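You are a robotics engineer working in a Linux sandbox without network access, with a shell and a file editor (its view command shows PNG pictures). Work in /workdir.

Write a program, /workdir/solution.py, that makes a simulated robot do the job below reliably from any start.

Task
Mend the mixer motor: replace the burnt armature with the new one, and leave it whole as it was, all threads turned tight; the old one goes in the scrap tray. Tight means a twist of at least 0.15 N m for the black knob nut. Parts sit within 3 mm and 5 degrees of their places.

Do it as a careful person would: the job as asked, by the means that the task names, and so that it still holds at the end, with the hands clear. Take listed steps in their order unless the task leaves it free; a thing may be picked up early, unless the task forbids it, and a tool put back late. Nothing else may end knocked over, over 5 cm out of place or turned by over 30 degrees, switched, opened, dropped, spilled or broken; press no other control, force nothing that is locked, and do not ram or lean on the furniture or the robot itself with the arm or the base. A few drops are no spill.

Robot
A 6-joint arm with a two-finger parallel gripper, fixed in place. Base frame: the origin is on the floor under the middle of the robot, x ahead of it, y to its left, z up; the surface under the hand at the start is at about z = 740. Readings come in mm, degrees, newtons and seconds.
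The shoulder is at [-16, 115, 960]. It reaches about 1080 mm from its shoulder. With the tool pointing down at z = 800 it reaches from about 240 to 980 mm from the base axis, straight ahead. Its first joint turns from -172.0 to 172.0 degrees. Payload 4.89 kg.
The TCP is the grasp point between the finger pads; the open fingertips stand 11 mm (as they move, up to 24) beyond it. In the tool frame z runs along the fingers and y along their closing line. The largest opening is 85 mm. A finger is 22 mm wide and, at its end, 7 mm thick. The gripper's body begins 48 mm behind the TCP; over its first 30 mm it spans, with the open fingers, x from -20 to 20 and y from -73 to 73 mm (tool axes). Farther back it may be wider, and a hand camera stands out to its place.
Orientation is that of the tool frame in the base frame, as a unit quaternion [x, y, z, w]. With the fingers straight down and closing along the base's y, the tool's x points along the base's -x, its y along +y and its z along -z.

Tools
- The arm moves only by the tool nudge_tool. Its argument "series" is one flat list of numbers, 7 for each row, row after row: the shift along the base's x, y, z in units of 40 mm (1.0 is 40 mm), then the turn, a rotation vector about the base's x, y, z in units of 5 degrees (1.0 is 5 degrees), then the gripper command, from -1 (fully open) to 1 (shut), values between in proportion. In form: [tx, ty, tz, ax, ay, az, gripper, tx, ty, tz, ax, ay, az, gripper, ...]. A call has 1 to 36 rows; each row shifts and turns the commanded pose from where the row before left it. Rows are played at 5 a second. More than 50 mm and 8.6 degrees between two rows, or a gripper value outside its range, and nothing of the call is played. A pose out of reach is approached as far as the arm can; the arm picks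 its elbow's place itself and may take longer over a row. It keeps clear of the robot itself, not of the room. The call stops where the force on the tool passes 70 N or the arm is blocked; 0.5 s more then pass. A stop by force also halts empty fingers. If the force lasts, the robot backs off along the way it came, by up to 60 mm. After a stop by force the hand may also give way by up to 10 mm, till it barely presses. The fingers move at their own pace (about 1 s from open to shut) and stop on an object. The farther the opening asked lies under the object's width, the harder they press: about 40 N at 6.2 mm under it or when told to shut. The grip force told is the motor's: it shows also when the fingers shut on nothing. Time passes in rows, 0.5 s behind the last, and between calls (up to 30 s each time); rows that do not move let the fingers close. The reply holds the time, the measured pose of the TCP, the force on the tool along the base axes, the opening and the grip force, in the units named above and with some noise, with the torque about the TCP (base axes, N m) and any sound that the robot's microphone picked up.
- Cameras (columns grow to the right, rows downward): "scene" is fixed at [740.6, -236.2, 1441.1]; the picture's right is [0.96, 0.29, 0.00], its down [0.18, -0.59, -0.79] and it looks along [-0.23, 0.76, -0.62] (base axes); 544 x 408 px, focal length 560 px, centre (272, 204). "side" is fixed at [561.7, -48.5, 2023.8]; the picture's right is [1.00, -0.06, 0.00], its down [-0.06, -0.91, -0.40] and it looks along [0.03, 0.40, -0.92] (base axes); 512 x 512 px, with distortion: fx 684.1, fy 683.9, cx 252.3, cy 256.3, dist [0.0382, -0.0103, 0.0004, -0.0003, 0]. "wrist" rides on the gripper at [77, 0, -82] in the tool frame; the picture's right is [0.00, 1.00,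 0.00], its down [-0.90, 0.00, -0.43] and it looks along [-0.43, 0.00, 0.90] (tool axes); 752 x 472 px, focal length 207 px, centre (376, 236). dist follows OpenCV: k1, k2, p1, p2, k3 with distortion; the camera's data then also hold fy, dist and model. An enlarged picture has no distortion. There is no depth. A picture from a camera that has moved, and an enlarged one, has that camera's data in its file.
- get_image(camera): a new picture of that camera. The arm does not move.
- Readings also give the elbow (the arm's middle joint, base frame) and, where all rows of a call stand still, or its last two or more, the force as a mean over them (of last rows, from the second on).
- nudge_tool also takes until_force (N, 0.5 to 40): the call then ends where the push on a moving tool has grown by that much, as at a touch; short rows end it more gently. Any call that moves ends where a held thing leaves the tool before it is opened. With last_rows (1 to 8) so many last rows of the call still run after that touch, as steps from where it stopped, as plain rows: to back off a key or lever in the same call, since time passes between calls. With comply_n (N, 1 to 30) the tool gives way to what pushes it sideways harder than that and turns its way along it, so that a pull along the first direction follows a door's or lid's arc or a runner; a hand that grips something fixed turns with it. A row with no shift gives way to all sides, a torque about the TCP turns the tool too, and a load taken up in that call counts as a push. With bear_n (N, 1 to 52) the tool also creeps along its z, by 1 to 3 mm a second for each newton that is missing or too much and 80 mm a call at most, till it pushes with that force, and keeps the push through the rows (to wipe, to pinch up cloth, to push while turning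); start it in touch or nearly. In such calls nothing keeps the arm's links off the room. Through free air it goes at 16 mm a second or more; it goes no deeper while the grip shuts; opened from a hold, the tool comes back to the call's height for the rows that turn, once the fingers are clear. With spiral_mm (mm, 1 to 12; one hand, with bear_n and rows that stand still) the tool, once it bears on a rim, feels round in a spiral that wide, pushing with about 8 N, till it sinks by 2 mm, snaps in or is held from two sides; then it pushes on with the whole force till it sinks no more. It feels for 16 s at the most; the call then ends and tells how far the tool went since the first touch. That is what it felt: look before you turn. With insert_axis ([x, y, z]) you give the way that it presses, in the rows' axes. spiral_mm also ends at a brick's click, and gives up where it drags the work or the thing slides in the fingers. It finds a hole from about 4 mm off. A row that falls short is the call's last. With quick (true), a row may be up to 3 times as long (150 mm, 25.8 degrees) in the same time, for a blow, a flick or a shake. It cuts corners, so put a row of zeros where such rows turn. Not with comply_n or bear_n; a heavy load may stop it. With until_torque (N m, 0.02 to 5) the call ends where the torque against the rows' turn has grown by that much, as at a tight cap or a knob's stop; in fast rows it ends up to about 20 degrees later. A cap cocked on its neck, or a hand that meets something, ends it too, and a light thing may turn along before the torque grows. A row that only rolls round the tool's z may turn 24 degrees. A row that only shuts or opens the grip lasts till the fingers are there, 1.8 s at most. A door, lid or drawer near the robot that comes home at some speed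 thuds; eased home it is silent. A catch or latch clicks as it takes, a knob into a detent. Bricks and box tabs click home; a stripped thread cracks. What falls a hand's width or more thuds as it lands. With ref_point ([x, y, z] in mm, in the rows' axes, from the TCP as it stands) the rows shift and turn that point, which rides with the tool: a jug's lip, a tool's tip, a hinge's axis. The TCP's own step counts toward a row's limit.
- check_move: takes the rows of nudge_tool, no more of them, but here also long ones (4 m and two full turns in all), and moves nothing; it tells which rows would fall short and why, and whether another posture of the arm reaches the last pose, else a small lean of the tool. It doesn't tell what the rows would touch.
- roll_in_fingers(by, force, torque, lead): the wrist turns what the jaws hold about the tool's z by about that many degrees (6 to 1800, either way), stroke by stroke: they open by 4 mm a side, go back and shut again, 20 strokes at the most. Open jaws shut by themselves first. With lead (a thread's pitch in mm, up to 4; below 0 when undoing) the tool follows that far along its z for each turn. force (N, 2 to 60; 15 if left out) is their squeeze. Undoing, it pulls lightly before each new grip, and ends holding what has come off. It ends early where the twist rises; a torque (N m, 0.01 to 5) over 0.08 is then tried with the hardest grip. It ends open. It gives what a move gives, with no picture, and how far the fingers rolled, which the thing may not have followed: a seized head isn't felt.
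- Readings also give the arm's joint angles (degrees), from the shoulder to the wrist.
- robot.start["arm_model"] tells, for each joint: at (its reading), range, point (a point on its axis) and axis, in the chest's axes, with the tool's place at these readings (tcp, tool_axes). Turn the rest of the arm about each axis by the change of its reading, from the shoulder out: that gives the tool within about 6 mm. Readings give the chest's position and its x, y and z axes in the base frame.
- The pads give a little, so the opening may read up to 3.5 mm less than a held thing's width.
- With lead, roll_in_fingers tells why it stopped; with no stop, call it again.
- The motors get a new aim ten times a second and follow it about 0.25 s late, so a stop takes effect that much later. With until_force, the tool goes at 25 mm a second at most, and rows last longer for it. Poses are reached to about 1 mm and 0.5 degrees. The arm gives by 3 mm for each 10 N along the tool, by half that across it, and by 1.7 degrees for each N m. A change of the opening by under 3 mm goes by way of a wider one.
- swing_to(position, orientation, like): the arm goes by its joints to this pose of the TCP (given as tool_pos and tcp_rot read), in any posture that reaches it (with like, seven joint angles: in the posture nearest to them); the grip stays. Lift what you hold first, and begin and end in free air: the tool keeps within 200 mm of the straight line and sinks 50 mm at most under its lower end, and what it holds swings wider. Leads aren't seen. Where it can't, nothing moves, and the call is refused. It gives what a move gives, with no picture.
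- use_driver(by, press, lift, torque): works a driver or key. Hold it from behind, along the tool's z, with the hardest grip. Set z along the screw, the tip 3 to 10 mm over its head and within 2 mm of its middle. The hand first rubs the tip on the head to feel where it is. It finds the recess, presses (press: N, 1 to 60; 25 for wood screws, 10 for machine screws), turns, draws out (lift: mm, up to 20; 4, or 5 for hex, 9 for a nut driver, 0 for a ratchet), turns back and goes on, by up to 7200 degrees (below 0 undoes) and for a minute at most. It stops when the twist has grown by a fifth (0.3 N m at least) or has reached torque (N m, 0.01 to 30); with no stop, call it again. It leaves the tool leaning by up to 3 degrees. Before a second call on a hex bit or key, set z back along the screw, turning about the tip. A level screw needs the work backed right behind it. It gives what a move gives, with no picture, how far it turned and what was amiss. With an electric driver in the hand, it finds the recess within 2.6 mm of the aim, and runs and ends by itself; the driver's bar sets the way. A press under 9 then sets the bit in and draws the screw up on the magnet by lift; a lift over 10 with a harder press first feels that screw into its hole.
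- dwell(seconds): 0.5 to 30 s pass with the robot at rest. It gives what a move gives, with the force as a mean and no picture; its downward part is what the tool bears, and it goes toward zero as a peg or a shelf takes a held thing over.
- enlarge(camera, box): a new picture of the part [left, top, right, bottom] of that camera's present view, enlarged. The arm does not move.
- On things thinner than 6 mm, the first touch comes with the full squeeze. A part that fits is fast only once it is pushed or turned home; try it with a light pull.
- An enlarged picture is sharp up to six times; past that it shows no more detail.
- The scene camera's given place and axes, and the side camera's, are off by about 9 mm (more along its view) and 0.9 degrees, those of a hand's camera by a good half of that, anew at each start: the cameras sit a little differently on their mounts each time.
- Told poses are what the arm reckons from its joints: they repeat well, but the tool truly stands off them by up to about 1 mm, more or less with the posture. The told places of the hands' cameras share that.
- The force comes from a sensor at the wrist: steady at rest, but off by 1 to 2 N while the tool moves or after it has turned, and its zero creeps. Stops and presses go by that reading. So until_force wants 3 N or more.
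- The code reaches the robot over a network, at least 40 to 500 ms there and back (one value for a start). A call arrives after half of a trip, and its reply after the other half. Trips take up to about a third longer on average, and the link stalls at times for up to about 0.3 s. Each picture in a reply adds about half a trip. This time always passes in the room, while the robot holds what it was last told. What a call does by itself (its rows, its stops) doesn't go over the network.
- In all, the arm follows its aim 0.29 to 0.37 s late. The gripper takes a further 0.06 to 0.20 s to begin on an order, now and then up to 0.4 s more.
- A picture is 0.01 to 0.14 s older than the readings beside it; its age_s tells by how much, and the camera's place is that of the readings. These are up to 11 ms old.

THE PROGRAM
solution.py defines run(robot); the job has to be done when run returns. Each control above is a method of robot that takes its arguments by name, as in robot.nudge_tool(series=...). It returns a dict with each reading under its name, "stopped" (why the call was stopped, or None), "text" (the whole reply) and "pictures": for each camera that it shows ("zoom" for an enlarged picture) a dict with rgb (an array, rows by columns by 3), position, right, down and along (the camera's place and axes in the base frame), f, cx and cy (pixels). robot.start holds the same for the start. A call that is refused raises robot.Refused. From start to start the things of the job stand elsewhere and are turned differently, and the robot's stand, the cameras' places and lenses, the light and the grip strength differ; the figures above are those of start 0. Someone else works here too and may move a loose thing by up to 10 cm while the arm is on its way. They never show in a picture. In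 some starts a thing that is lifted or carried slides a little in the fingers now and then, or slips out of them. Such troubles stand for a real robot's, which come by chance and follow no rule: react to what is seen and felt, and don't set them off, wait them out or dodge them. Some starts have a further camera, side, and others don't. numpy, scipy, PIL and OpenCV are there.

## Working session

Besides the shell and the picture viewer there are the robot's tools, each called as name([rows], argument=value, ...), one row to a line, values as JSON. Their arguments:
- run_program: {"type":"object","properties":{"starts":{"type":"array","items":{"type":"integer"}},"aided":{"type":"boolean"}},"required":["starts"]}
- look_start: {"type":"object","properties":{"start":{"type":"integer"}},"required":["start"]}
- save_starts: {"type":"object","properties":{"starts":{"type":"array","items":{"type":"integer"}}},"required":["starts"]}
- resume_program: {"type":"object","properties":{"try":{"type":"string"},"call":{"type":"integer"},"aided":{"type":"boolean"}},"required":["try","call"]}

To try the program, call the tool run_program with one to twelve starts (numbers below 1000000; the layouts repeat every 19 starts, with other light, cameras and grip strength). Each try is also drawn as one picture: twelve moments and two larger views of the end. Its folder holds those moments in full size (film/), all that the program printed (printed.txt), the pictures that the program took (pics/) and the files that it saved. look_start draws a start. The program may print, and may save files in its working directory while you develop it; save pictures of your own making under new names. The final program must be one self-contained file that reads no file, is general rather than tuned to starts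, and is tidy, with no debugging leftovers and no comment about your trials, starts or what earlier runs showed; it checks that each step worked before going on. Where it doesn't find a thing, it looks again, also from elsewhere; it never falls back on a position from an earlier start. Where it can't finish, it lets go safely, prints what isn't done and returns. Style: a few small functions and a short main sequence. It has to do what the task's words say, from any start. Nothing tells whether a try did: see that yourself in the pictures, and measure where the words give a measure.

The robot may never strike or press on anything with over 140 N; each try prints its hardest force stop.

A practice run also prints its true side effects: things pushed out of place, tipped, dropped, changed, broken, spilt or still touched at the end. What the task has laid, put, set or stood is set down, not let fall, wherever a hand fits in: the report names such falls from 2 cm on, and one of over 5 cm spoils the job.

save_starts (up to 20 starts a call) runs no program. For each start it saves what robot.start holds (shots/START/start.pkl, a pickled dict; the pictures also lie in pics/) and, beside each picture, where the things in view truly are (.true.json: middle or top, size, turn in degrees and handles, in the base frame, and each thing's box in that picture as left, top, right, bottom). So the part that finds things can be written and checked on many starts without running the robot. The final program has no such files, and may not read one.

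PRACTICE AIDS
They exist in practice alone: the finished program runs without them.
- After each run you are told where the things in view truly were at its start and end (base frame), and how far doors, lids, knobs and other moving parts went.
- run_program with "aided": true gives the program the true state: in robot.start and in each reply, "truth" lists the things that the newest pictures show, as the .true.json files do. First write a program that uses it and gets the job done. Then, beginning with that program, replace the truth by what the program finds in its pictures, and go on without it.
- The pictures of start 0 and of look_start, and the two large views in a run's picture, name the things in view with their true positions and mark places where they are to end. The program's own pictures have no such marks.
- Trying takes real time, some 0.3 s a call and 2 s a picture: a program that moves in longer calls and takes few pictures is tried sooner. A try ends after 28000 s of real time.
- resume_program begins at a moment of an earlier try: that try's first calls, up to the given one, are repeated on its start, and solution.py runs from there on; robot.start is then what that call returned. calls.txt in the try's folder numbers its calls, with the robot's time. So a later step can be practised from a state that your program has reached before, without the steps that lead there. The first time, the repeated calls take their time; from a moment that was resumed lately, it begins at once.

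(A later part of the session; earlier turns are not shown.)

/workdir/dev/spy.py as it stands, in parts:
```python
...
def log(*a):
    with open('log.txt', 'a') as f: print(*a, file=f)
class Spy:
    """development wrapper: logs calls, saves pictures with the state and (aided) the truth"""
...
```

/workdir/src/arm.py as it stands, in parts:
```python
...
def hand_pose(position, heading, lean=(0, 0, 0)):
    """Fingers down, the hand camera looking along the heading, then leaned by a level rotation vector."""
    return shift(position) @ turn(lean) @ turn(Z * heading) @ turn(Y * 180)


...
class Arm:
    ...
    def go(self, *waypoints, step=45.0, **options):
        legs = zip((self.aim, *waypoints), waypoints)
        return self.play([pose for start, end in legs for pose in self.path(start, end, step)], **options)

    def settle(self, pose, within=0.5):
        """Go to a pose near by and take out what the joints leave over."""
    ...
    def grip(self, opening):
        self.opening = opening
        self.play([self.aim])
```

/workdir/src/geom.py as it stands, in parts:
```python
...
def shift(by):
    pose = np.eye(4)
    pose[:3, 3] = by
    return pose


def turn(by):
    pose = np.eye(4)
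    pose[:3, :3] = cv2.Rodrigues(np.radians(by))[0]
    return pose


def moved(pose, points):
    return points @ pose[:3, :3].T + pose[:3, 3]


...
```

```bash
cd /workdir && ls && cat src/geom.py
```

```text
dev
pics
runs
shots
solution.py
src
start0
truth_table.py
import itertools

import cv2
import numpy as np
from scipy.spatial.transform import Rotation

X, Y, Z = np.eye(3)


# ---------------------------------------------------------------- poses (4 x 4, mm and degrees)

def shift(by):
    pose = np.eye(4)
    pose[:3, 3] = by
    return pose


def turn(by):
    pose = np.eye(4)
    pose[:3, :3] = cv2.Rodrigues(np.radians(by))[0]
    return pose


def moved(pose, points):
    return points @ pose[:3, :3].T + pose[:3, 3]


def rotvec(pose):
    return Rotation.from_matrix(pose[:3, :3]).as_rotvec(degrees=True)


def unit(vectors):
    return vectors / (np.linalg.norm(vectors, axis=-1, keepdims=True) + 1e-12)


def wrap(angle):
    return (angle + 180) % 360 - 180


def bearing(vector):
    return np.degrees(np.arctan2(vector[1], vector[0]))


def angle_between(a, b):
    return np.degrees(np.arccos(np.clip(unit(a) @ unit(b), -1, 1)))


inverse, norm = np.linalg.inv, np.linalg.norm


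# ---------------------------------------------------------------- shapes

DIRECTIONS = 12
WARM, RED, DARK, GREY = range(DIRECTIONS, DIRECTIONS + 4)
SPRAY = unit(np.random.default_rng(0).normal(size=(4000, 3)))


def ring(x, y, z, radius):
    """Points of a level circle, each with its tangent."""
    a = np.linspace(0, 2 * np.pi, int(16 + 2 * radius), endpoint=False)
    return np.c_[x + radius * np.cos(a), y + radius * np.sin(a), z + 0 * a, -np.sin(a), np.cos(a), 0 * a]


def line(a, b):
    """Points of a straight edge, each with its tangent."""
    points = np.linspace(a, b, int(5 + norm(b - a) / 3))[1:-1]
    return np.c_[points, np.tile(unit(b - a), (len(points), 1))]


class Solid:
    """A convex body: its bounding planes, its sharp edges and points strewn over its skin."""

    def __init__(self, middle, half, normals, offsets, edges, colour, cone=None):
        self.planes = np.c_[normals, -offsets - normals @ middle]
        rays = SPRAY[:int(20 + half @ np.roll(half, 1) / 4)] * half
        self.skin = middle + rays / (rays @ normals.T / offsets).max(1, keepdims=True)
        self.edges, self.colour, self.cone = np.vstack(edges), colour, cone

    def outline(self, eye):
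        """The sharp edges and, for a round body, the two lines that bound it as seen from the eye."""
        if self.cone is None:
            return self.edges
        foot, top, r0, r1 = self.cone
        sight = eye - foot
        cosine = (r0 + (r1 - r0) * sight[2] / (top - foot)[2]) / (norm(sight[:2]) + 1e-9)
        if abs(cosine) >= 1:
            return self.edges
        sides = [turn(Z * (bearing(sight) + s * np.degrees(np.arccos(cosine))))[:3, 0] for s in (1, -1)]
        return np.vstack([self.edges] + [line(foot + r0 * side, top + r1 * side) for side in sides])

    def hides(self, points, eye):
        here = points @ self.planes[:, :3].T + self.planes[:, 3] + 0.15
        there = self.planes @ np.r_[eye, 1] + 0.15
        cross = here / (here - there + 1e-12)
        enter = np.where(here > 0, np.where(there > 0, 2, cross), 0).max(1)
        leave = np.where((here <= 0) & (there > 0), cross, 1).min(1)
        return enter < leave

    def distance(self, points):
        return (points @ self.planes[:, :3].T + self.planes[:, 3]).max(1)


def block(xs, ys, zs, colour=GREY):
    corners = np.array(list(itertools.product(xs, ys, zs)), float)
    half = np.ptp(corners, axis=0) / 2
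    edges = [line(a, b) for a, b in itertools.combinations(corners, 2) if (a != b).sum() == 1]
    return Solid(corners.mean(0), half, np.r_[np.eye(3), -np.eye(3)], np.r_[half, half], edges, colour)


def drum(zs, radii, colour=GREY, x=0.0):
    (z0, z1), (r0, r1) = zs, np.broadcast_to(radii, 2)
    foot, top, radius = np.array([x, 0, z0]), np.array([x, 0, z1]), (r0 + r1) / 2
    sides = unit(ring(0, 0, (r0 - r1) / (z1 - z0), 1)[:, :3])
    offsets = np.r_[0.985 * radius * norm(sides[:, :2], axis=1), (z1 - z0) / 2, (z1 - z0) / 2]
    return Solid((foot + top) / 2, np.array([radius, radius, (z1 - z0) / 2]), np.vstack([sides, Z, -Z]), offsets,
                 [ring(x, 0, z0, r0), ring(x, 0, z1, r1)], colour, (foot, top, r0, r1))
```

```bash
cd /workdir && cat src/arm.py && cat dev/spy.py && cat dev/measure.py && cat dev/mont.py
```

```text
# ---------------------------------------------------------------- the arm

class Mishap(Exception):
    """A step did not work out; it may be tried again."""


def hand_pose(position, heading, lean=(0, 0, 0)):
    """Fingers down, the hand camera looking along the heading, then leaned by a level rotation vector."""
    return shift(position) @ turn(lean) @ turn(Z * heading) @ turn(Y * 180)


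def heading_and_lean(pose):
    lean = unit(np.cross(-Z, pose[:3, 2])) * angle_between(-Z, pose[:3, 2])
    return bearing(-(turn(-lean) @ pose)[:3, 0]), lean


class Arm:
    def __init__(self, robot):
        self.robot, self.reading, self.model = robot, robot.start, robot.start["arm_model"]
        self.chest = shift(self.reading["chest position"])
        self.chest[:3, :3] = np.transpose(self.reading["chest axes"])
        self.base = moved(self.chest, np.array(self.model["point"][0]))
        self.aim, self.opening = self.pose, self.gap

    @property
    def pose(self):
        pose = shift(self.reading["tool_pos"])
        pose[:3, :3] = Rotation.from_quat(self.reading["tcp_rot"]).as_matrix()
        return pose

    @property
    def gap(self):
        return self.reading["finger_gap"]

    def wrist_turn(self, pose):
        """Roughly the last joint's angle at this pose."""
        return wrap(bearing(pose[:3, 3] - self.base) - 11 - heading_and_lean(pose)[0])

    def reaches(self, pose):
        """Whether the arm gets there with some room left in every joint."""
        model, goal = self.model, inverse(self.chest) @ pose
        home = shift(model["tcp"])
        home[:3, :3] = np.transpose(model["tool_axes"])
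        joints, (low, high) = np.array(model["at"]), np.transpose(model["range"])
        joints[0], joints[-1] = bearing(pose[:3, 3] - self.base) - 11, self.wrist_turn(pose)
        room = np.minimum(10, (high - low) / 2)
        for _ in range(20):
            chain, hinges = np.eye(4), []
            for point, axis, angle in zip(np.array(model["point"]), np.array(model["axis"]), joints - model["at"]):
                hinges.append((moved(chain, point), chain[:3, :3] @ axis))
                chain = chain @ shift(point) @ turn(axis * angle) @ shift(-point)
            tool = chain @ home
            error = np.r_[goal[:3, 3] - tool[:3, 3], 200 * np.radians(rotvec(goal @ inverse(tool)))]
            if norm(error) < 0.5:
                return True
            slopes = np.array([np.r_[np.cross(axis, tool[:3, 3] - point), 200 * axis] for point, axis in hinges])
            step = np.degrees(np.linalg.solve(slopes @ slopes.T + 50 * np.eye(len(joints)), slopes @ error))
            joints = np.clip(joints + step * min(1, 25 / abs(step).max()), low + room, high - room)
        return False

    def path(self, start, end, step=45.0):
        """Poses, one a row, along a straight line; the wrist turns the way that its range allows."""
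        (h0, lean0), (h1, lean1) = heading_and_lean(start), heading_and_lean(end)
        rough = self.wrist_turn(start) - self.wrist_turn(end)
        sweep = rough + wrap(h1 - h0 - rough)
        way = end[:3, 3] - start[:3, 3]
        rows = int(max(norm(way) / step, (abs(sweep) + norm(lean1 - lean0)) / 8.4)) + 1
        return [hand_pose(start[:3, 3] + t * way, h0 + t * sweep, lean0 + t * (lean1 - lean0))
                for t in np.arange(1, rows + 1) / rows]

    def play(self, poses, **options):
        """Go through the poses; True if a force or a torque ended the move early."""
        for first in range(0, len(poses), 36):
            series = []
            for pose in poses[first:first + 36]:
                series += [*(pose[:3, 3] - self.aim[:3, 3]) / 40, *rotvec(pose @ inverse(self.aim)) / 5,
                           np.clip(1 - self.opening / 42.5, -1, 1)]
                self.aim = pose
            self.reading = self.robot.nudge_tool(series=[round(float(v), 5) for v in series], **options)
            stopped, short = self.reading["stopped"], "out of reach" in self.reading["text"]
            if stopped or short or "bear_n" in options:
                self.aim = self.pose
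            if short or stopped and "asked" not in stopped and "bear_n" not in options:
                raise Mishap(stopped or "a pose was out of reach")
            if stopped:
                return True
        return False

    def go(self, *waypoints, step=45.0, **options):
        legs = zip((self.aim, *waypoints), waypoints)
        return self.play([pose for start, end in legs for pose in self.path(start, end, step)], **options)

    def settle(self, pose, within=0.5):
        """Go to a pose near by and take out what the joints leave over."""
        for _ in range(4):
            self.go(pose)
            off, twist = self.pose[:3, 3] - pose[:3, 3], rotvec(self.pose @ inverse(pose))
            if norm(off[:2]) < within and norm(twist) < 0.4:
                return
            self.aim = shift(pose[:3, 3] + 0.7 * off) @ turn(0.7 * twist) @ shift(-pose[:3, 3]) @ pose

    def grip(self, opening):
        self.opening = opening
        self.play([self.aim])


import pickle
np.set_printoptions(precision=2, suppress=True, linewidth=200)
def log(*a):
    with open('log.txt', 'a') as f: print(*a, file=f)
class Spy:
    """development wrapper: logs calls, saves pictures with the state and (aided) the truth"""
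    def __init__(s, robot):
        s.r = robot; s.start = robot.start; s.Refused = robot.Refused; s.state = robot.start; s.n = 0
    def __getattr__(s, name):
        def call(**k):
            r = getattr(s.r, name)(**k); s.n += 1
            if 'tool_pos' in r:
                s.state = r
                known = ('clock', 'tool_pos', 'tcp_rot', 'ft_force', 'wrist_torque', 'finger_gap', 'grasp_force', 'joint', 'elbow', 'chest', 'stopped', 'mean')
                T = np.eye(4); T[:3, :3] = Rotation.from_quat(r['tcp_rot']).as_matrix(); h, l = heading_and_lean(T)
                log(s.n, name[:5], len(k.get('series', [])) // 7, {a: b for a, b in k.items() if a != 'series'} or '', 't', r['clock'], r['tool_pos'], 'h%.0f l%.1f' % (h, norm(l)), 'F', r['ft_force'], 'Tz', r['wrist_torque'][2], 'gap', r['finger_gap'], r['grasp_force'], 'j7', r['joint angles'][-1], (r['stopped'] or '')[:110].split(';')[0], [x for x in r['text'].split('\n') if not x.startswith(known)] or '')
            for c, p in r.get('pictures', {}).items():
                q = {a: b for a, b in p.items() if a != 'rgb'}; q['png'] = cv2.imencode('.png', p['rgb'])[1]
                pickle.dump(dict(pic=q, state={a: b for a, b in s.state.items() if a not in ('pictures', 'truth')}, truth=r.get('truth'), tag=s.tag), open(f"z{s.n:03d}_{k['camera']}.pkl", 'wb'))
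                log(s.n, ' pic', k['camera'], s.tag, [(t['name'][:5], *map(int, t['centre']), int(t['yaw']), t['tilt']) for t in r.get('truth', []) if 'centre' in t and t['name'][:4] in ('new ', 'bear', 'blac', 'burn', 'arma', 'scra')] or '')
            return r
        return call
    tag = ''
import sys, pickle, glob
exec(open('/workdir/src/geom.py').read().replace('        if abs(cosine) >= 1:\n            return self.edges\n','        cosine = np.clip(cosine,-1,1)\n'))
np.set_printoptions(precision=2, suppress=True, linewidth=180)
D = dict(nx=63, ny=48, nz=20, nw=11, sx=48, sy=35, s0=36, s1=66, p0=32.5, py=11.5, pz=98, bore=21, stud=118,
         bx0=10, bx1=50, by=12, b0=14, b1=24, b2=27, boss=12, bush=7, bh=4.5, sh=3.5, h0=14, h1=29, hy=7,
         neck=6.5, nk=7, nr=12, nh=3, cr=20, c0=26, c1=56, w0=19, w0r=15, w1=61, w1r=18, w2=70, w2r=12, cm=11.3, cm1=86, cmi=8.5, ch=1.2, chr=2.8,
         str=36, stz=19, tx=85, ty=47.5, tz=30, tw=2, sr=4)
def shapes(d):
    g = type('g', (), d)
    S = {}
    S['nest'] = ([block((-g.nx, g.nx), (s*(g.ny-g.nw), s*g.ny), (0, g.nz), WARM) for s in (1,-1)] + [block((s*(g.nx-g.nw), s*g.nx), (-g.ny, g.ny), (0, g.nz), WARM) for s in (1,-1)], [])
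    S['frame'] = ([block((-g.sx, g.sx), (-g.sy, g.sy), (g.s0, g.s1))] + [block((s*g.p0, s*g.sx), (-g.py, g.py), (10, g.pz)) for s in (1,-1)] + [drum((g.pz, g.stud), 2.4, x=s*40) for s in (1,-1)], [ring(0,0,g.s1,g.bore)])
    S['bridge'] = ([block((s*g.bx0, s*g.bx1), (-g.by, g.by), (g.b0, g.b1)) for s in (1,-1)] + [block((s*g.h0, s*g.h1), (-g.hy, g.hy), (0, g.b0), DARK) for s in (1,-1)] + [drum((g.b0, g.b2), g.boss)], [ring(0,0,g.b2,g.bush), ring(0,0,g.b2,g.bh), ring(40,0,g.b1,g.sh), ring(-40,0,g.b1,g.sh)])
    S['nut'] = ([drum((0, g.nk), g.neck, DARK), drum((g.nk, 20), g.nr, DARK)], [ring(0,0,20,g.nh)])
    S['arm'] = ([drum((0, 114-g.ch), g.sr), drum((114-g.ch, 114), (g.sr, g.chr)), drum((g.w0, g.c0), (g.w0r, g.w1r)), drum((g.c0, g.c1), g.cr), drum((g.c1, g.w1), g.w1r), drum((g.w1, g.w2), (g.w1r, g.w2r)), drum((g.w2, g.cm1), g.cm)], [ring(0,0,g.cm1,g.cmi)])
    S['stand'] = ([drum((0, g.stz), g.str)], [])
    S['tray'] = ([block((-g.tx, g.tx), (s*(g.ty-g.tw), s*g.ty), (0, g.tz), RED) for s in (1,-1)] + [block((s*(g.tx-g.tw), s*g.tx), (-g.ty, g.ty), (0, g.tz), RED) for s in (1,-1)] + [block((-g.tx,g.tx),(-g.ty,g.ty),(0,3))], [])
    return S
def hand(gap):
    tip = np.interp(gap, [0,24,50,70,85],[24,23.7,20.8,16,11]); h = gap/2
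    return [b for s in (1,-1) for b in (block((-11,11),(s*h,s*(h+7)),(tip-38,tip)), block((-8,8),(s*(h+7),s*(h+14)),(tip-40,tip-5)), block((-19,19),(s*(h+2),s*(h+30)),(tip-75,tip-42)))] + [block((-20,20),(-65,65),(-80,-48)), drum((-150,-78),42), block((55,100),(-23,23),(-115,-72))]
def cam(p):
    C = np.eye(4); C[:3,:3] = Rotation.from_matrix(np.c_[p['right'], p['down'], p['along']]).as_matrix(); C[:3,3] = p['position']; return C
def P(x,y,z,yaw=0,tilt=0): return shift([x,y,z+740]) @ turn(Z*yaw) @ turn(Y*tilt)
def delta(v): return shift(v[:3]) @ turn(v[3:])
def proj(p, C, pts):
    q = moved(inverse(C), pts); return q[:,:2]/q[:,2:]*p['f'] + [p['cx']-.5, p['cy']-.5]
def load(f):
    d = pickle.load(open(f,'rb')); p = d['pic']; s = d['state']
    T = shift(s['tool_pos']); T[:3,:3] = Rotation.from_quat(s['tcp_rot']).as_matrix()
    p['tool'] = T; p['gap'] = s['finger_gap']; p['img'] = cv2.GaussianBlur(np.sqrt(p['rgb'].astype(np.float32))*16,(0,0),.8); return p
# instances: name -> (pose, free dofs)
I = dict(m0=(P(574.1,347.9,0,-45),[0,1,5]), nest=(P(574.1,347.9,0,-45),[0,1,5]), m1=(P(574.1,347.4,0,-45),[0,1,5]), m2=(P(574.1,347.4,0,-45),[0,1,5]), b=(P(454,228,0,-45),[0,1,5]), n1=(P(531.7,234.9,0),[0,1]), n2=(P(489,328,0),[0,1]),
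  st=(P(781,332,0),[0,1]), tr=(P(617,518,0,31),[0,1,5]), old=(P(612,511,23,-127,90)@shift(-57*Z),[0,1,2,3,4]), a1=(P(574,347.5,10),[0,1,3,4]))
whole = [('nest','nest',np.eye(4)),('m0','frame',np.eye(4)),('m0','bridge',shift(84*Z)),('m0','nut',shift([40,0,108])),('m0','nut',shift([-40,0,108])),('m0','arm',shift(10*Z))]
E4=np.eye(4)
rest = [('st','stand',E4),('st','arm',shift(6*Z)),('tr','tray',E4)]
nuts = [('n1','nut',E4),('n2','nut',E4),('nest','nest',E4)]
nonut = nuts+[('m1','frame',E4),('m1','bridge',shift(84*Z)),('m1','arm',shift(10*Z))]
nobr = nuts+[('m1','frame',E4),('b','bridge',E4),('a1','arm',E4)]
empty = nuts+[('m2','frame',E4),('b','bridge',E4),('old','arm',E4)]
V = [(load(f'/workdir/runs/{r}_start0/z{i:03d}_wrist.pkl'), c+rest) for r,ii,c in (('003',(1,2,3,4,5),whole),('005',(9,11),nonut),('006',(4,5,6,7,8),nobr),('007',(7,8,9,10),empty)) for i in ii]
V.append((load('/workdir/runs/005_start0/z004_wrist.pkl'),[('n1','nut',E4)]))
import json
for i in (9,12,20,22):
    p=json.load(open(f'/workdir/runs/002_start0/pics/{i:03d}_zoom.json')); p['rgb']=cv2.imread(f'/workdir/runs/002_start0/pics/{i:03d}_zoom.png')[:,:,::-1].copy()
    p['tool']=cam(p)@inverse(cam(V[0][0]))@V[0][0]['tool']; p['gap']=85; p['img']=cv2.GaussianBlur(np.sqrt(p['rgb'].astype(np.float32))*16,(0,0),.8); V.append((p,whole+rest))
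def unpack(x):
    d = dict(zip(D, x[6:6+len(D)])); k = 6+len(D); T = {}
    for n,(pose,fr) in I.items():
        v = np.zeros(6); v[fr] = x[k:k+len(fr)]; k += len(fr); T[n] = pose @ delta(v)
    return delta(x[:6]), shapes(d), T
_ring, _line = ring, line
def ring(x,y,z,radius):
    a = np.linspace(0, 2*np.pi, 40, endpoint=False); return np.c_[x + radius*np.cos(a), y + radius*np.sin(a), z+0*a, -np.sin(a), np.cos(a), 0*a]
def line(a,b):
    p = np.linspace(a,b,16)[2:-2]; return np.c_[p, np.tile(unit(b-a),(len(p),1))]
def edges(x, vis=False, eyes=None):
    K,S,T = unpack(x); out=[]
    for n,(p,c) in enumerate(V):
        C = cam(p)@K; pts=[]; eye = C[:3,3] if eyes is None else eyes[n]
        for i,s,o in c:
            W=T[i]@o; e=np.vstack([b.outline(moved(inverse(W),eye)) for b in S[s][0]]+S[s][1]); pts.append(np.c_[moved(W,e[:,:3]), e[:,3:]@W[:3,:3].T])
        e=np.vstack(pts); uv=proj(p,C,e[:,:3])
        if not vis: out.append(uv); continue
        ok=(uv>3).all(1)&(uv<[748,468]).all(1)&(moved(inverse(C),e[:,:3])[:,2]>20)
        for W,bs in [(T[i]@o,S[s][0]) for i,s,o in c]+[(p['tool'],hand(p['gap'])[:-1])]:
            q=moved(inverse(W),e[:,:3]); ey=moved(inverse(W),C[:3,3])
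            for b in bs: ok[ok]=~b.hides(q[ok],ey)
        t=unit(proj(p,C,e[:,:3]+.1*e[:,3:])-uv); out.append((uv,t[:,::-1]*[1,-1],ok,eye))
    return out
x=np.r_[np.zeros(6),list(D.values()),np.zeros(sum(len(f) for _,f in I.values()))]; x[0]=4; x[2]=-4
def draw(x,ids,f):
    E=edges(x,True); ims=[]
    for i in ids:
        im=V[i][0]['rgb'][:,:,::-1].copy(); uv,n,ok,_=E[i]
        for a in uv[ok]: cv2.circle(im,(int(a[0]*16),int(a[1]*16)),12,(0,255,0),-1,cv2.LINE_AA,4)
        ims.append(im)
    cv2.imwrite(f,np.vstack([np.hstack(ims[i:i+2]) for i in range(0,len(ims),2)]))
x0=x.copy()
for it,(R,sd) in enumerate([(16,.01),(14,.01),(12,.05),(12,.2),(10,.5),(10,1),(8,2),(8,2),(6,2),(5,2),(4,2),(3,2),(3,2)]):
    E=edges(x,True); res=[]; wt=[]
    for (p,c),(uv,n,ok,_) in zip(V,E):
        s=np.arange(-R-1,R+1.1,.5); q=(uv[ok,None]+s[:,None]*n[ok,None]).astype(np.float32)
        prof=cv2.remap(p['img'],q[...,0],q[...,1],cv2.INTER_LINEAR,borderMode=cv2.BORDER_REPLICATE); g=norm(prof[:,2:]-prof[:,:-2],axis=2); s=s[2:-2]
        pk=(g[:,1:-1]>=g[:,2:])&(g[:,1:-1]>g[:,:-2]); sc=pk*np.minimum(g[:,1:-1],20)*np.exp(-(s/R)**2*1.5); j=sc.argmax(1); k=np.arange(len(j))
        a,b,cc=g[k,j],g[k,j+1],g[k,j+2]; r=s[j]+.25*(a-cc)/(a-2*b+cc-1e-6); res.append(np.clip(r,-R,R)); wt.append((sc.max(1)>3)*np.minimum(b/15,1)/(1+(r/(R/4))**2))
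    res=np.concatenate(res); wt=np.concatenate(wt); J=[]
    for k in range(len(x)):
        y=x.copy(); y[k]+=.01; J.append(np.concatenate([((u2-uv)*n).sum(1)[ok]/.01 for u2,(uv,n,ok,_) in zip(edges(y,eyes=[e[3] for e in E]),E)]))
    J=np.array(J).T; pr=np.full(len(x),.1); pr[6:6+len(D)]=1/sd**2*5
    x=x+1.3*np.linalg.solve(J.T@(J*wt[:,None])+np.diag(pr), J.T@(wt*res))
    print(it,x[:6],np.sqrt((wt*res**2).sum()/wt.sum()).round(2),wt.mean().round(2))
print({k:round(float(v),2) for k,v in zip(D,x[6:])}); print(x[6+len(D):])
print([ (inverse(p['tool'])@cam(p))[:3,3].round(2) for p,c in V[:8]])
np.save("/tmp/x.npy",x); draw(x,[1,18,9,20,12,15],'/tmp/b.png')
import sys
from PIL import Image
out, cols, *fs = sys.argv[1:]
cols=int(cols)
ims=[Image.open(f).convert('RGB') for f in fs]
w=max(i.width for i in ims); h=max(i.height for i in ims)
m=Image.new('RGB',(w*cols,h*((len(ims)+cols-1)//cols)))
for n,i in enumerate(ims): m.paste(i,(n%cols*w,n//cols*h))
m.save(out)
```

View /workdir/start0/pics/000_scene.png

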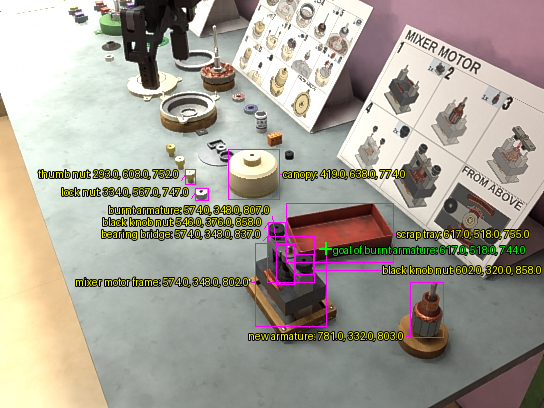

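View /workdir/start0/pics/000_wrist.png

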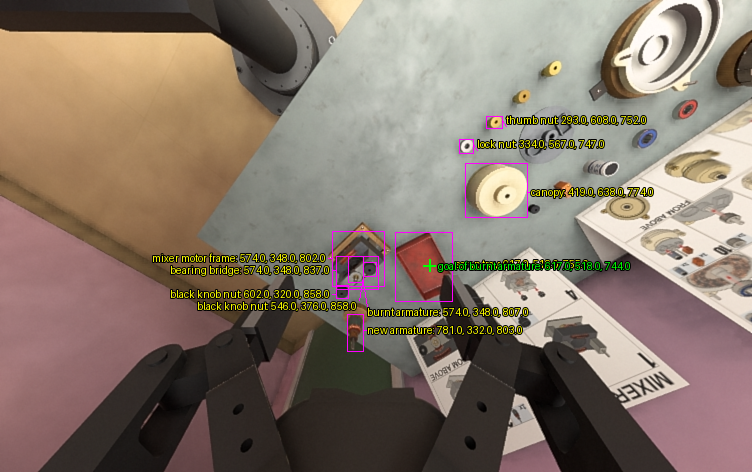

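```bash
cd /workdir && cat solution.py | sed -n '/^import pickle/,$p' | tail -n +22; ls runs; ls runs/008_start1; cat shots/0/pics/000_scene.true.json | head -c 3000; cat dev/base.py
```

```text
        return call
    tag = ''

MOUNT = shift([76.9, 0, -81.5]) @ turn(Z * 90) @ turn(X * -25.5)
def run(robot):
    robot = Spy(robot); a = Arm(robot)
    tr = {t['name']: t for t in robot.start['truth']}
    def look(p, half, tag):
        q = moved(inverse(a.pose @ MOUNT), p); u, v = q[:2] / q[2] * 207.3 + [376, 236]; h = half * 207.3 / q[2]
        robot.tag = tag
        r = robot.enlarge(camera='wrist', box=[int(max(0, u - h)), int(max(0, v - h)), int(min(752, u + h)), int(min(472, v + h))])
        tr.update({t['name']: t for t in r['truth']})
    def at(n): return np.array(tr[n].get('centre', tr[n].get('top')), float)
    def grasp(al, spin): return shift(Z * (69.5 + 8 * np.cos(np.radians(al)) + 9.4 * abs(np.sin(np.radians(al))))) @ turn(Z * spin) @ turn(Y * (180 - al)) @ shift(-15.7 * Z)
    m = at('bearing bridge') * [1, 1, 0]; b = bearing(m - a.base); d = turn(Z * b)[:3, 0]
    a.opening = 85
    a.go(shift(Z * (1060 - a.aim[2, 3])) @ a.aim, hand_pose(m + 1040 * Z, b))
    robot.tag = 'wide'; robot.get_image(camera='wrist'); look(m + 780 * Z, 260, 'over')
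    for h in (-120, 0, 110):
        a.go(hand_pose(m + 905 * Z, b + h)); look(m + 835 * Z, 62, 'motor')
    n = at('new armature') * [1, 1, 0]; P = shift(n + 746 * Z); bn = bearing(n - a.base)
    for al in (0, 10, 20, 30, 40):
        if a.reaches(shift(140 * Z) @ P @ grasp(al, bn)): break
    G = grasp(al, bn)
    try:
        a.go(shift(60 * Z) @ P @ G); look(n + 810 * Z, 62, 'new')
        n = at('new armature') * [1, 1, 0]; P = shift(n + 746 * Z)
        a.opening = 40; a.settle(shift(55 * Z) @ P @ G); a.go(P @ G, step=5, until_force=6); a.grip(0)
        a.go(shift(25 * Z) @ a.aim, step=5); look(moved(a.pose, 20 * Z), 50, 'held')
        p = m - 150 * d + 740 * Z
        a.go(shift(115 * Z) @ a.aim, shift(p + 145 * Z) @ G); look(moved(a.pose, 20 * Z), 50, 'held')
        # lay it down: the top end leans along heading h
        h = b + 100; e = turn(Z * h)[:3, 0]
        Q = shift(p + 20 * Z - 30 * e) @ turn(Z * h) @ turn(Y * (30 + al)) @ grasp(al, 0)
        a.go(shift(130 * Z) @ Q, Q); look(moved(a.pose, 20 * Z), 50, 'held')
        a.go(shift(-35 * Z) @ Q, step=2.5, until_force=4); look(moved(a.pose, 20 * Z), 50, 'held')
        t = np.radians(np.linspace(tr['new armature']['tilt'], 86, 12))
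        H = np.maximum(77 * np.cos(t) + 4 * np.sin(t), 51 * np.cos(t) + 20.5 * np.sin(t)); L = np.cumsum(H[:-1] * np.diff(t))
        a.play([shift(l * e + (hh - H[0]) * Z) @ a.aim for l, hh in zip(L, H[1:])], until_force=15); look(moved(a.pose, 20 * Z), 60, 'held')
        a.grip(40); a.opening = 85; a.go(shift(70 * Z) @ a.aim); look(at('new armature'), 75, 'lying')
        Q = shift(at('new armature')) @ turn(Z * h) @ turn(Y * 90) @ shift(-57 * Z) @ grasp(60, 0)
        a.opening = 40; a.go(shift(30 * Z) @ Q); a.go(Q, step=5, until_force=6); a.grip(0)
        a.go(shift(110 * Z) @ Q, step=12); look(moved(a.pose, 20 * Z), 60, 'held')
        for i in range(2):
            T = a.aim.copy(); T[:3, :3] = (turn(np.cross(Z, e) * -tr['new armature']['tilt']) @ T)[:3, :3]
            a.go(T); look(moved(a.pose, 20 * Z), 60, 'held')
            if tr['new armature']['tilt'] < 3: break
        T = a.aim
        a.go(shift(105 * Z) @ T, shift(105 * Z - 100 * e) @ T); look(moved(a.pose, 20 * Z), 60, 'held')
        a.opening = 60; a.go(shift(105 * Z - 10 * e) @ T, step=25)
    except Mishap as x:
        log('MISHAP', x)
    a.opening = 85
    p = a.aim[:3, 3] * [1, 1, 0]
    if norm(p) > 800: p = p * 800 / norm(p)
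    a.go(shift(Z * (960 - a.aim[2, 3])) @ a.aim, hand_pose(p + 960 * Z, b)); look(p + 750 * Z, 200, 'lost')
    robot.tag = 'scene'; robot.get_image(camera='scene')
002_start0
003_start0
004_start0
005_start0
006_start0
007_start0
008_start1
008_start11
008_start12
008_start13
008_start17
008_start2
008_start3
008_start4
008_start5
008_start6
008_start8
008_start9
calls.txt
film
film.png
log.txt
pics
printed.txt
solution.py
z002_wrist.pkl
z003_wrist.pkl
z005_wrist.pkl
z007_wrist.pkl
z009_wrist.pkl
z011_wrist.pkl
z016_wrist.pkl
z018_wrist.pkl
z020_wrist.pkl
z022_wrist.pkl
z024_wrist.pkl
z027_wrist.pkl
z033_wrist.pkl
z034_scene.pkl
{"time_s": 0.0, "things": [{"name": "new armature", "centre": [781.0, 332.0, 803.0], "size": [41.0, 39.0, 114.0], "yaw": -63.0, "tilt": 0, "foot_top_z": [746.0, 860.0], "box": [410, 282, 443, 337]}, {"name": "bearing bridge", "centre": [574.0, 348.0, 837.0], "size": [101.0, 24.0, 27.0], "yaw": -45.0, "tilt": 0, "foot_top_z": [824.0, 851.0], "box": [267, 236, 314, 282]}, {"name": "black knob nut", "centre": [546.0, 376.0, 858.0], "size": [25.0, 24.0, 20.0], "yaw": -45.0, "tilt": 0, "foot_top_z": [848.0, 868.0], "box": [268, 222, 285, 241]}, {"name": "black knob nut", "centre": [602.0, 320.0, 858.0], "size": [25.0, 24.0, 20.0], "yaw": -45.0, "tilt": 0, "foot_top_z": [848.0, 868.0], "box": [295, 254, 313, 274]}, {"name": "burnt armature", "centre": [574.0, 348.0, 807.0], "size": [41.0, 39.0, 114.0], "yaw": -45.0, "tilt": 0, "foot_top_z": [750.0, 864.0], "box": [276, 244, 294, 284]}, {"name": "mixer scrap", "top": [617.0, 518.0, 744.0], "size": [89.0, 164.0], "yaw": 121.0}, {"name": "mixer motor frame", "centre": [574.0, 348.0, 802.0], "size": [101.0, 71.0, 112.0], "yaw": -45.0, "tilt": 0, "foot_top_z": [746.0, 858.0], "box": [255, 243, 326, 326]},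 {"name": "lock nut", "centre": [334.0, 567.0, 747.0], "size": [24.0, 23.0, 14.0], "yaw": -45.0, "tilt": 0, "foot_top_z": [740.0, 754.0], "box": [195, 188, 208, 200]}, {"name": "canopy", "centre": [419.0, 638.0, 774.0], "size": [103.0, 101.0, 69.0], "yaw": -45.0, "tilt": 0, "foot_top_z": [740.0, 809.0], "box": [228, 149, 279, 199]}, {"name": "thumb nut", "centre": [293.0, 608.0, 752.0], "size": [20.0, 19.0, 25.0], "yaw": -45.0, "tilt": 0, "foot_top_z": [740.0, 765.0], "box": [185, 169, 195, 184]}, {"name": "scrap tray", "centre": [617.0, 518.0, 755.0], "size": [95.0, 170.0, 30.0], "yaw": 121.0, "tilt": 0, "foot_top_z": [740.0, 770.0], "box": [286, 203, 393, 262]}]}import numpy as np, pickle
from scipy.spatial.transform import Rotation as Rot
np.set_printoptions(precision=2, suppress=True, linewidth=200)
import builtins
def print(*a):
    with open('log.txt', 'a') as f: builtins.print(*a, file=f)

def down(yaw, tilt=0.0):
    """fingers down; the camera side (tool x) points along yaw+180"""
    return Rot.from_euler('z', yaw, degrees=True) * Rot.from_euler('y', 180 - tilt, degrees=True)

class Arm:
    def __init__(s, robot, grip=-1.0):
        s.robot = robot; s.r = robot.start; s.grip = grip
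        s.n = 0; s.cp = s.pos; s.cr = s.rot
    @property
    def pos(s): return np.array(s.r['tool_pos'], float)
    @property
    def rot(s): return Rot.from_quat(s.r['tcp_rot'])
    def call(s, name, **k):
        s.r = r = getattr(s.robot, name)(**k)
        known = ('clock', 'tool_pos', 'tcp_rot', 'ft_force', 'wrist_torque', 'finger_gap', 'grasp_force', 'joint angles', 'elbow', 'chest')
        extra = [l for l in r['text'].split('\n') if not l.startswith(known + ('joints allow', 'stopped'))]
        print(name[:5], {a: b for a, b in k.items() if a != 'series'}, r['clock'], r['tool_pos'], (s.rot*down(0).inv()).as_euler('ZYX',degrees=True).round(1), 'F', r['ft_force'], 'T', r['wrist_torque'], 'gap', r['finger_gap'], r['grasp_force'], 'j7', r['joint angles'][-1], (r['stopped'] or '')[:90], extra)
        return s.r
    def move(s, pos=None, rot=None, gap=None, step=40., turn=8., still=2, **k):
        if gap is not None: s.grip = float(np.clip(1 - gap / 42.5, -1, 1))
        d = np.zeros(3) if pos is None else np.asarray(pos, float) - s.cp
        w = np.zeros(3) if rot is None else (rot * s.cr.inv()).as_rotvec(degrees=True)
        n = max(1, int(np.ceil(max(np.linalg.norm(d) / step, np.linalg.norm(w) / turn))))
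        rows = [[*(d / n / 40), *(w / n / 5), s.grip]] * n + [[0] * 6 + [s.grip]] * still
        for i in range(0, len(rows), 36):
            s.call('nudge_tool', series=[float(v) for r in rows[i:i + 36] for v in r], **k)
            if s.r['stopped']: break
        if s.r['stopped'] or 'bear_n' in k: s.cp, s.cr = s.pos, s.rot
        else: s.cp = s.cp + d; s.cr = s.cr if rot is None else rot
        return s.r
    def zoom(s, cam, point, half, base=None):
        p = base or (s.wcam() if cam == 'wrist' else s.fixed[cam])
        d = np.asarray(point) - p['position']
        u = p['cx'] + p['f'] * d @ p['right'] / (d @ p['along']); v = p['cy'] + p['f'] * d @ p['down'] / (d @ p['along'])
        h = half * p['f'] / (d @ p['along'])
        H, W = p['rgb'].shape[:2]
        box = [int(max(0, u - h)), int(max(0, v - h)), int(min(W, u + h)), int(min(H, v + h))]
        r = s.robot.enlarge(camera=cam, box=box)
        s.n += 1
        pickle.dump(dict(pic=r['pictures']['zoom'], state={k: v for k, v in s.r.items() if k != 'pictures'}, truth=r.get('truth')), open(f'z{s.n:03d}_{cam}.pkl', 'wb'))
        if 'truth' in r: print('  zoom', s.n, [(t['name'][:9], t['centre'], t['yaw'], t['tilt']) for t in r['truth'] if 'centre' in t and t['name'][:4] in ('new ', 'bear', 'blac', 'burn', 'mixe', 'arma')])
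        return r
    def wcam(s):
        R = s.rot
        return dict(position=s.pos + R.apply([77, 0, -82]), right=R.apply([0, 1, 0]), down=R.apply([-.9025, 0, -.4308]), along=R.apply([-.4308, 0, .9025]), f=207.3, cx=376, cy=236, rgb=np.zeros((472, 752, 3)))

def truth(r, name):
    return [np.array(t.get('centre', t.get('top')), float) for t in r['truth'] if t['name'] == name]
```

```bash
cd /workdir && cat > dev/exp.py <<'EOF'

def run(robot):
    robot = Spy(robot); a = Arm(robot)
    def tr():
        r = robot.get_image(camera='scene')
        log([(t['name'], t['centre'], t['yaw'], t['tilt']) for t in r['truth'] if t['name'][:4] in ('blac', 'bear')])
    def roll(**k):
        a.reading = robot.roll_in_fingers(**k); a.aim = a.pose; a.opening = a.gap
        log(a.reading['text'])
    a.opening = 50
    a.go(shift(Z * (940 - a.aim[2, 3])) @ a.aim)
    m = shift([574.1, 347.4, 740]) @ turn(Z * -45)
    for n, s, off in (((531.7, 234.9), 40, 0), ((489, 328), -40, 1.2)):
        p = np.r_[n, 769]; h = 10
        a.opening = 45
        a.go(hand_pose(p + 170 * Z, h), hand_pose(p + 40 * Z, h)); a.settle(hand_pose(p + 40 * Z, h)); a.go(hand_pose(p, h), step=8); a.grip(0)
        q = moved(m, np.array([s, 0, 137.])) + off * X
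        a.go(hand_pose(p + 170 * Z, h), hand_pose(q + 60 * Z, h), hand_pose(q + 16 * Z, h)); a.settle(hand_pose(q + 16 * Z, h))
        a.go(hand_pose(q, h), step=1, until_force=3)
        tr()
        for i in range(6):
            roll(by=1800, lead=0.8, torque=0.25)
            tr()
            if a.reading['stopped']: break
        a.opening = 45; a.go(a.aim, shift(70 * Z) @ a.aim)
EOF
cat src/geom.py src/arm.py dev/spy.py dev/exp.py > solution.py; ls runs/002_start0/pics | head -50; grep -n "roll" runs/005_start0/log.txt | cut -c1-700 | head
```

```text
000_scene.json
000_scene.png
000_side.json
000_side.png
000_wrist.json
000_wrist.png
001_zoom.json
001_zoom.png
002_zoom.json
002_zoom.png
003_zoom.json
003_zoom.png
004_zoom.json
004_zoom.png
006_wrist.json
006_wrist.png
008_wrist.json
008_wrist.png
009_zoom.json
009_zoom.png
012_zoom.json
012_zoom.png
015_wrist.json
015_wrist.png
016_zoom.json
016_zoom.png
020_zoom.json
020_zoom.png
022_zoom.json
022_zoom.png
3:roll_ {'by': -1800, 'lead': -0.8, 'torque': 0.6} 70.9 [602.3, 319.3, 879.6] [164.7   0.1  -0.4] F [2.8, -1.2, 3.2] T [0.23, 0.52, 0.04] gap 36.8 0.0 j7 -146.7  ['mean force: [2.8, -1.26, 3.26]', 'fingers rolled: -840.0', 'strokes: 6']
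4:roll_ {'by': -1800, 'lead': -0.8, 'torque': 0.6} 147.8 [602.5, 319.2, 882.9] [164.5  -0.2   0. ] F [3.2, -1.3, 3.2] T [0.25, 0.56, 0.03] gap 37.5 0.1 j7 -146.4  ['mean force: [3.03, -1.14, 3.21]', 'fingers rolled: -900.0', 'strokes: 6']
5:roll_ {'by': -1800, 'lead': -0.8, 'torque': 0.6} 193.6 [602.1, 319.0, 890.5] [164.3  -0.3   0.4] F [3.4, -1.2, 2.6] T [0.26, 0.61, 0.02] gap 24.8 40.1 j7 -146.1 it has come off its thread and is still held ['fingers rolled: -540.0', 'strokes: 4']
19:roll_ {'by': -1800, 'lead': -0.8, 'torque': 0.6} 280.6 [546.5, 375.3, 879.9] [174.8  -0.6  -0.5] F [2.0, 0.4, 2.0] T [-0.03, 0.37, 0.03] gap 36.0 0.0 j7 -150.1  ['mean force: [2.09, 0.58, 1.97]', 'fingers rolled: -940.0', 'strokes: 6']
20:roll_ {'by': -1800, 'lead': -0.8, 'torque': 0.6} 355.8 [546.3, 375.8, 882.4] [174.7  -1.    0.3] F [2.2, -0.6, 1.8] T [0.11, 0.4, 0.02] gap 36.0 0.1 j7 -149.8  ['mean force: [2.11, -0.43, 1.84]', 'fingers rolled: -900.0', 'strokes: 6']
21:roll_ {'by': -1800, 'lead': -0.8, 'torque': 0.6} 387.4 [546.4, 375.4, 888.6] [174.8  -0.8   0.7] F [2.0, 0.1, 1.1] T [0.03, 0.36, 0.02] gap 23.5 39.4 j7 -149.6 it has come off its thread and is still held ['fingers rolled: -360.0', 'strokes: 3']
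```

resume_program(try="005_start0", call=37, aided=true)

```text
start 0: the program ran to its end; ended at 769 s after 32 calls; force stops 0; side effects: none; picture: runs/009_start0/film.png
truly, at the start (base frame, mm): new armature middle [781.0, 332.0, 803.0], turned -63.0 degrees; bearing bridge middle [574.0, 348.0, 837.0], turned -45.0 degrees; black knob nut middle [546.0, 376.0, 858.0], turned -45.0 degrees; black knob nut middle [602.0, 320.0, 858.0], turned -45.0 degrees; burnt armature middle [574.0, 348.0, 807.0], turned -45.0 degrees; mixer scrap top [617.0, 518.0, 744.0], turned 121.0 degrees; mixer motor frame middle [574.0, 348.0, 802.0], turned -45.0 degrees; lock nut middle [334.0, 567.0, 747.0], turned -45.0 degrees; canopy middle [419.0, 638.0, 774.0], turned -45.0 degrees; thumb nut middle [293.0, 608.0, 752.0], turned -45.0 degrees; scrap tray middle [617.0, 518.0, 755.0], turned 121.0 degrees
truly, at the end (base frame, mm): new armature middle [781.0, 332.0, 803.0], turned -63.0 degrees; bearing bridge middle [574.0, 348.0, 837.0], turned -45.0 degrees; black knob nut middle [546.0, 376.0, 858.0], turned -132.0 degrees; black knob nut middle [602.0, 319.0, 858.0], turned -81.0 degrees; burnt armature middle [574.0, 348.0, 807.0], turned -45.0 degrees; mixer scrap top [617.0, 518.0, 744.0], turned 121.0 degrees; mixer motor frame middle [574.0, 348.0, 802.0], turned -45.0 degrees; scrap tray middle [617.0, 518.0, 755.0], turned 121.0 degrees; armature stand middle [781.0, 332.0, 749.0], turned -63.0 degrees; canopy middle [419.0, 638.0, 774.0], turned -45.0 degrees; lock nut middle [334.0, 567.0, 747.0], turned -45.0 degrees; thumb nut middle [293.0, 608.0, 752.0], turned -45.0 degrees; leaflet middle [782.0, 696.0, 873.0],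 turned -44.0 degrees; shaft cap middle [465.0, 747.0, 747.0], turned -45.0 degrees; thumb nut middle [253.0, 648.0, 752.0], turned -45.0 degrees
```

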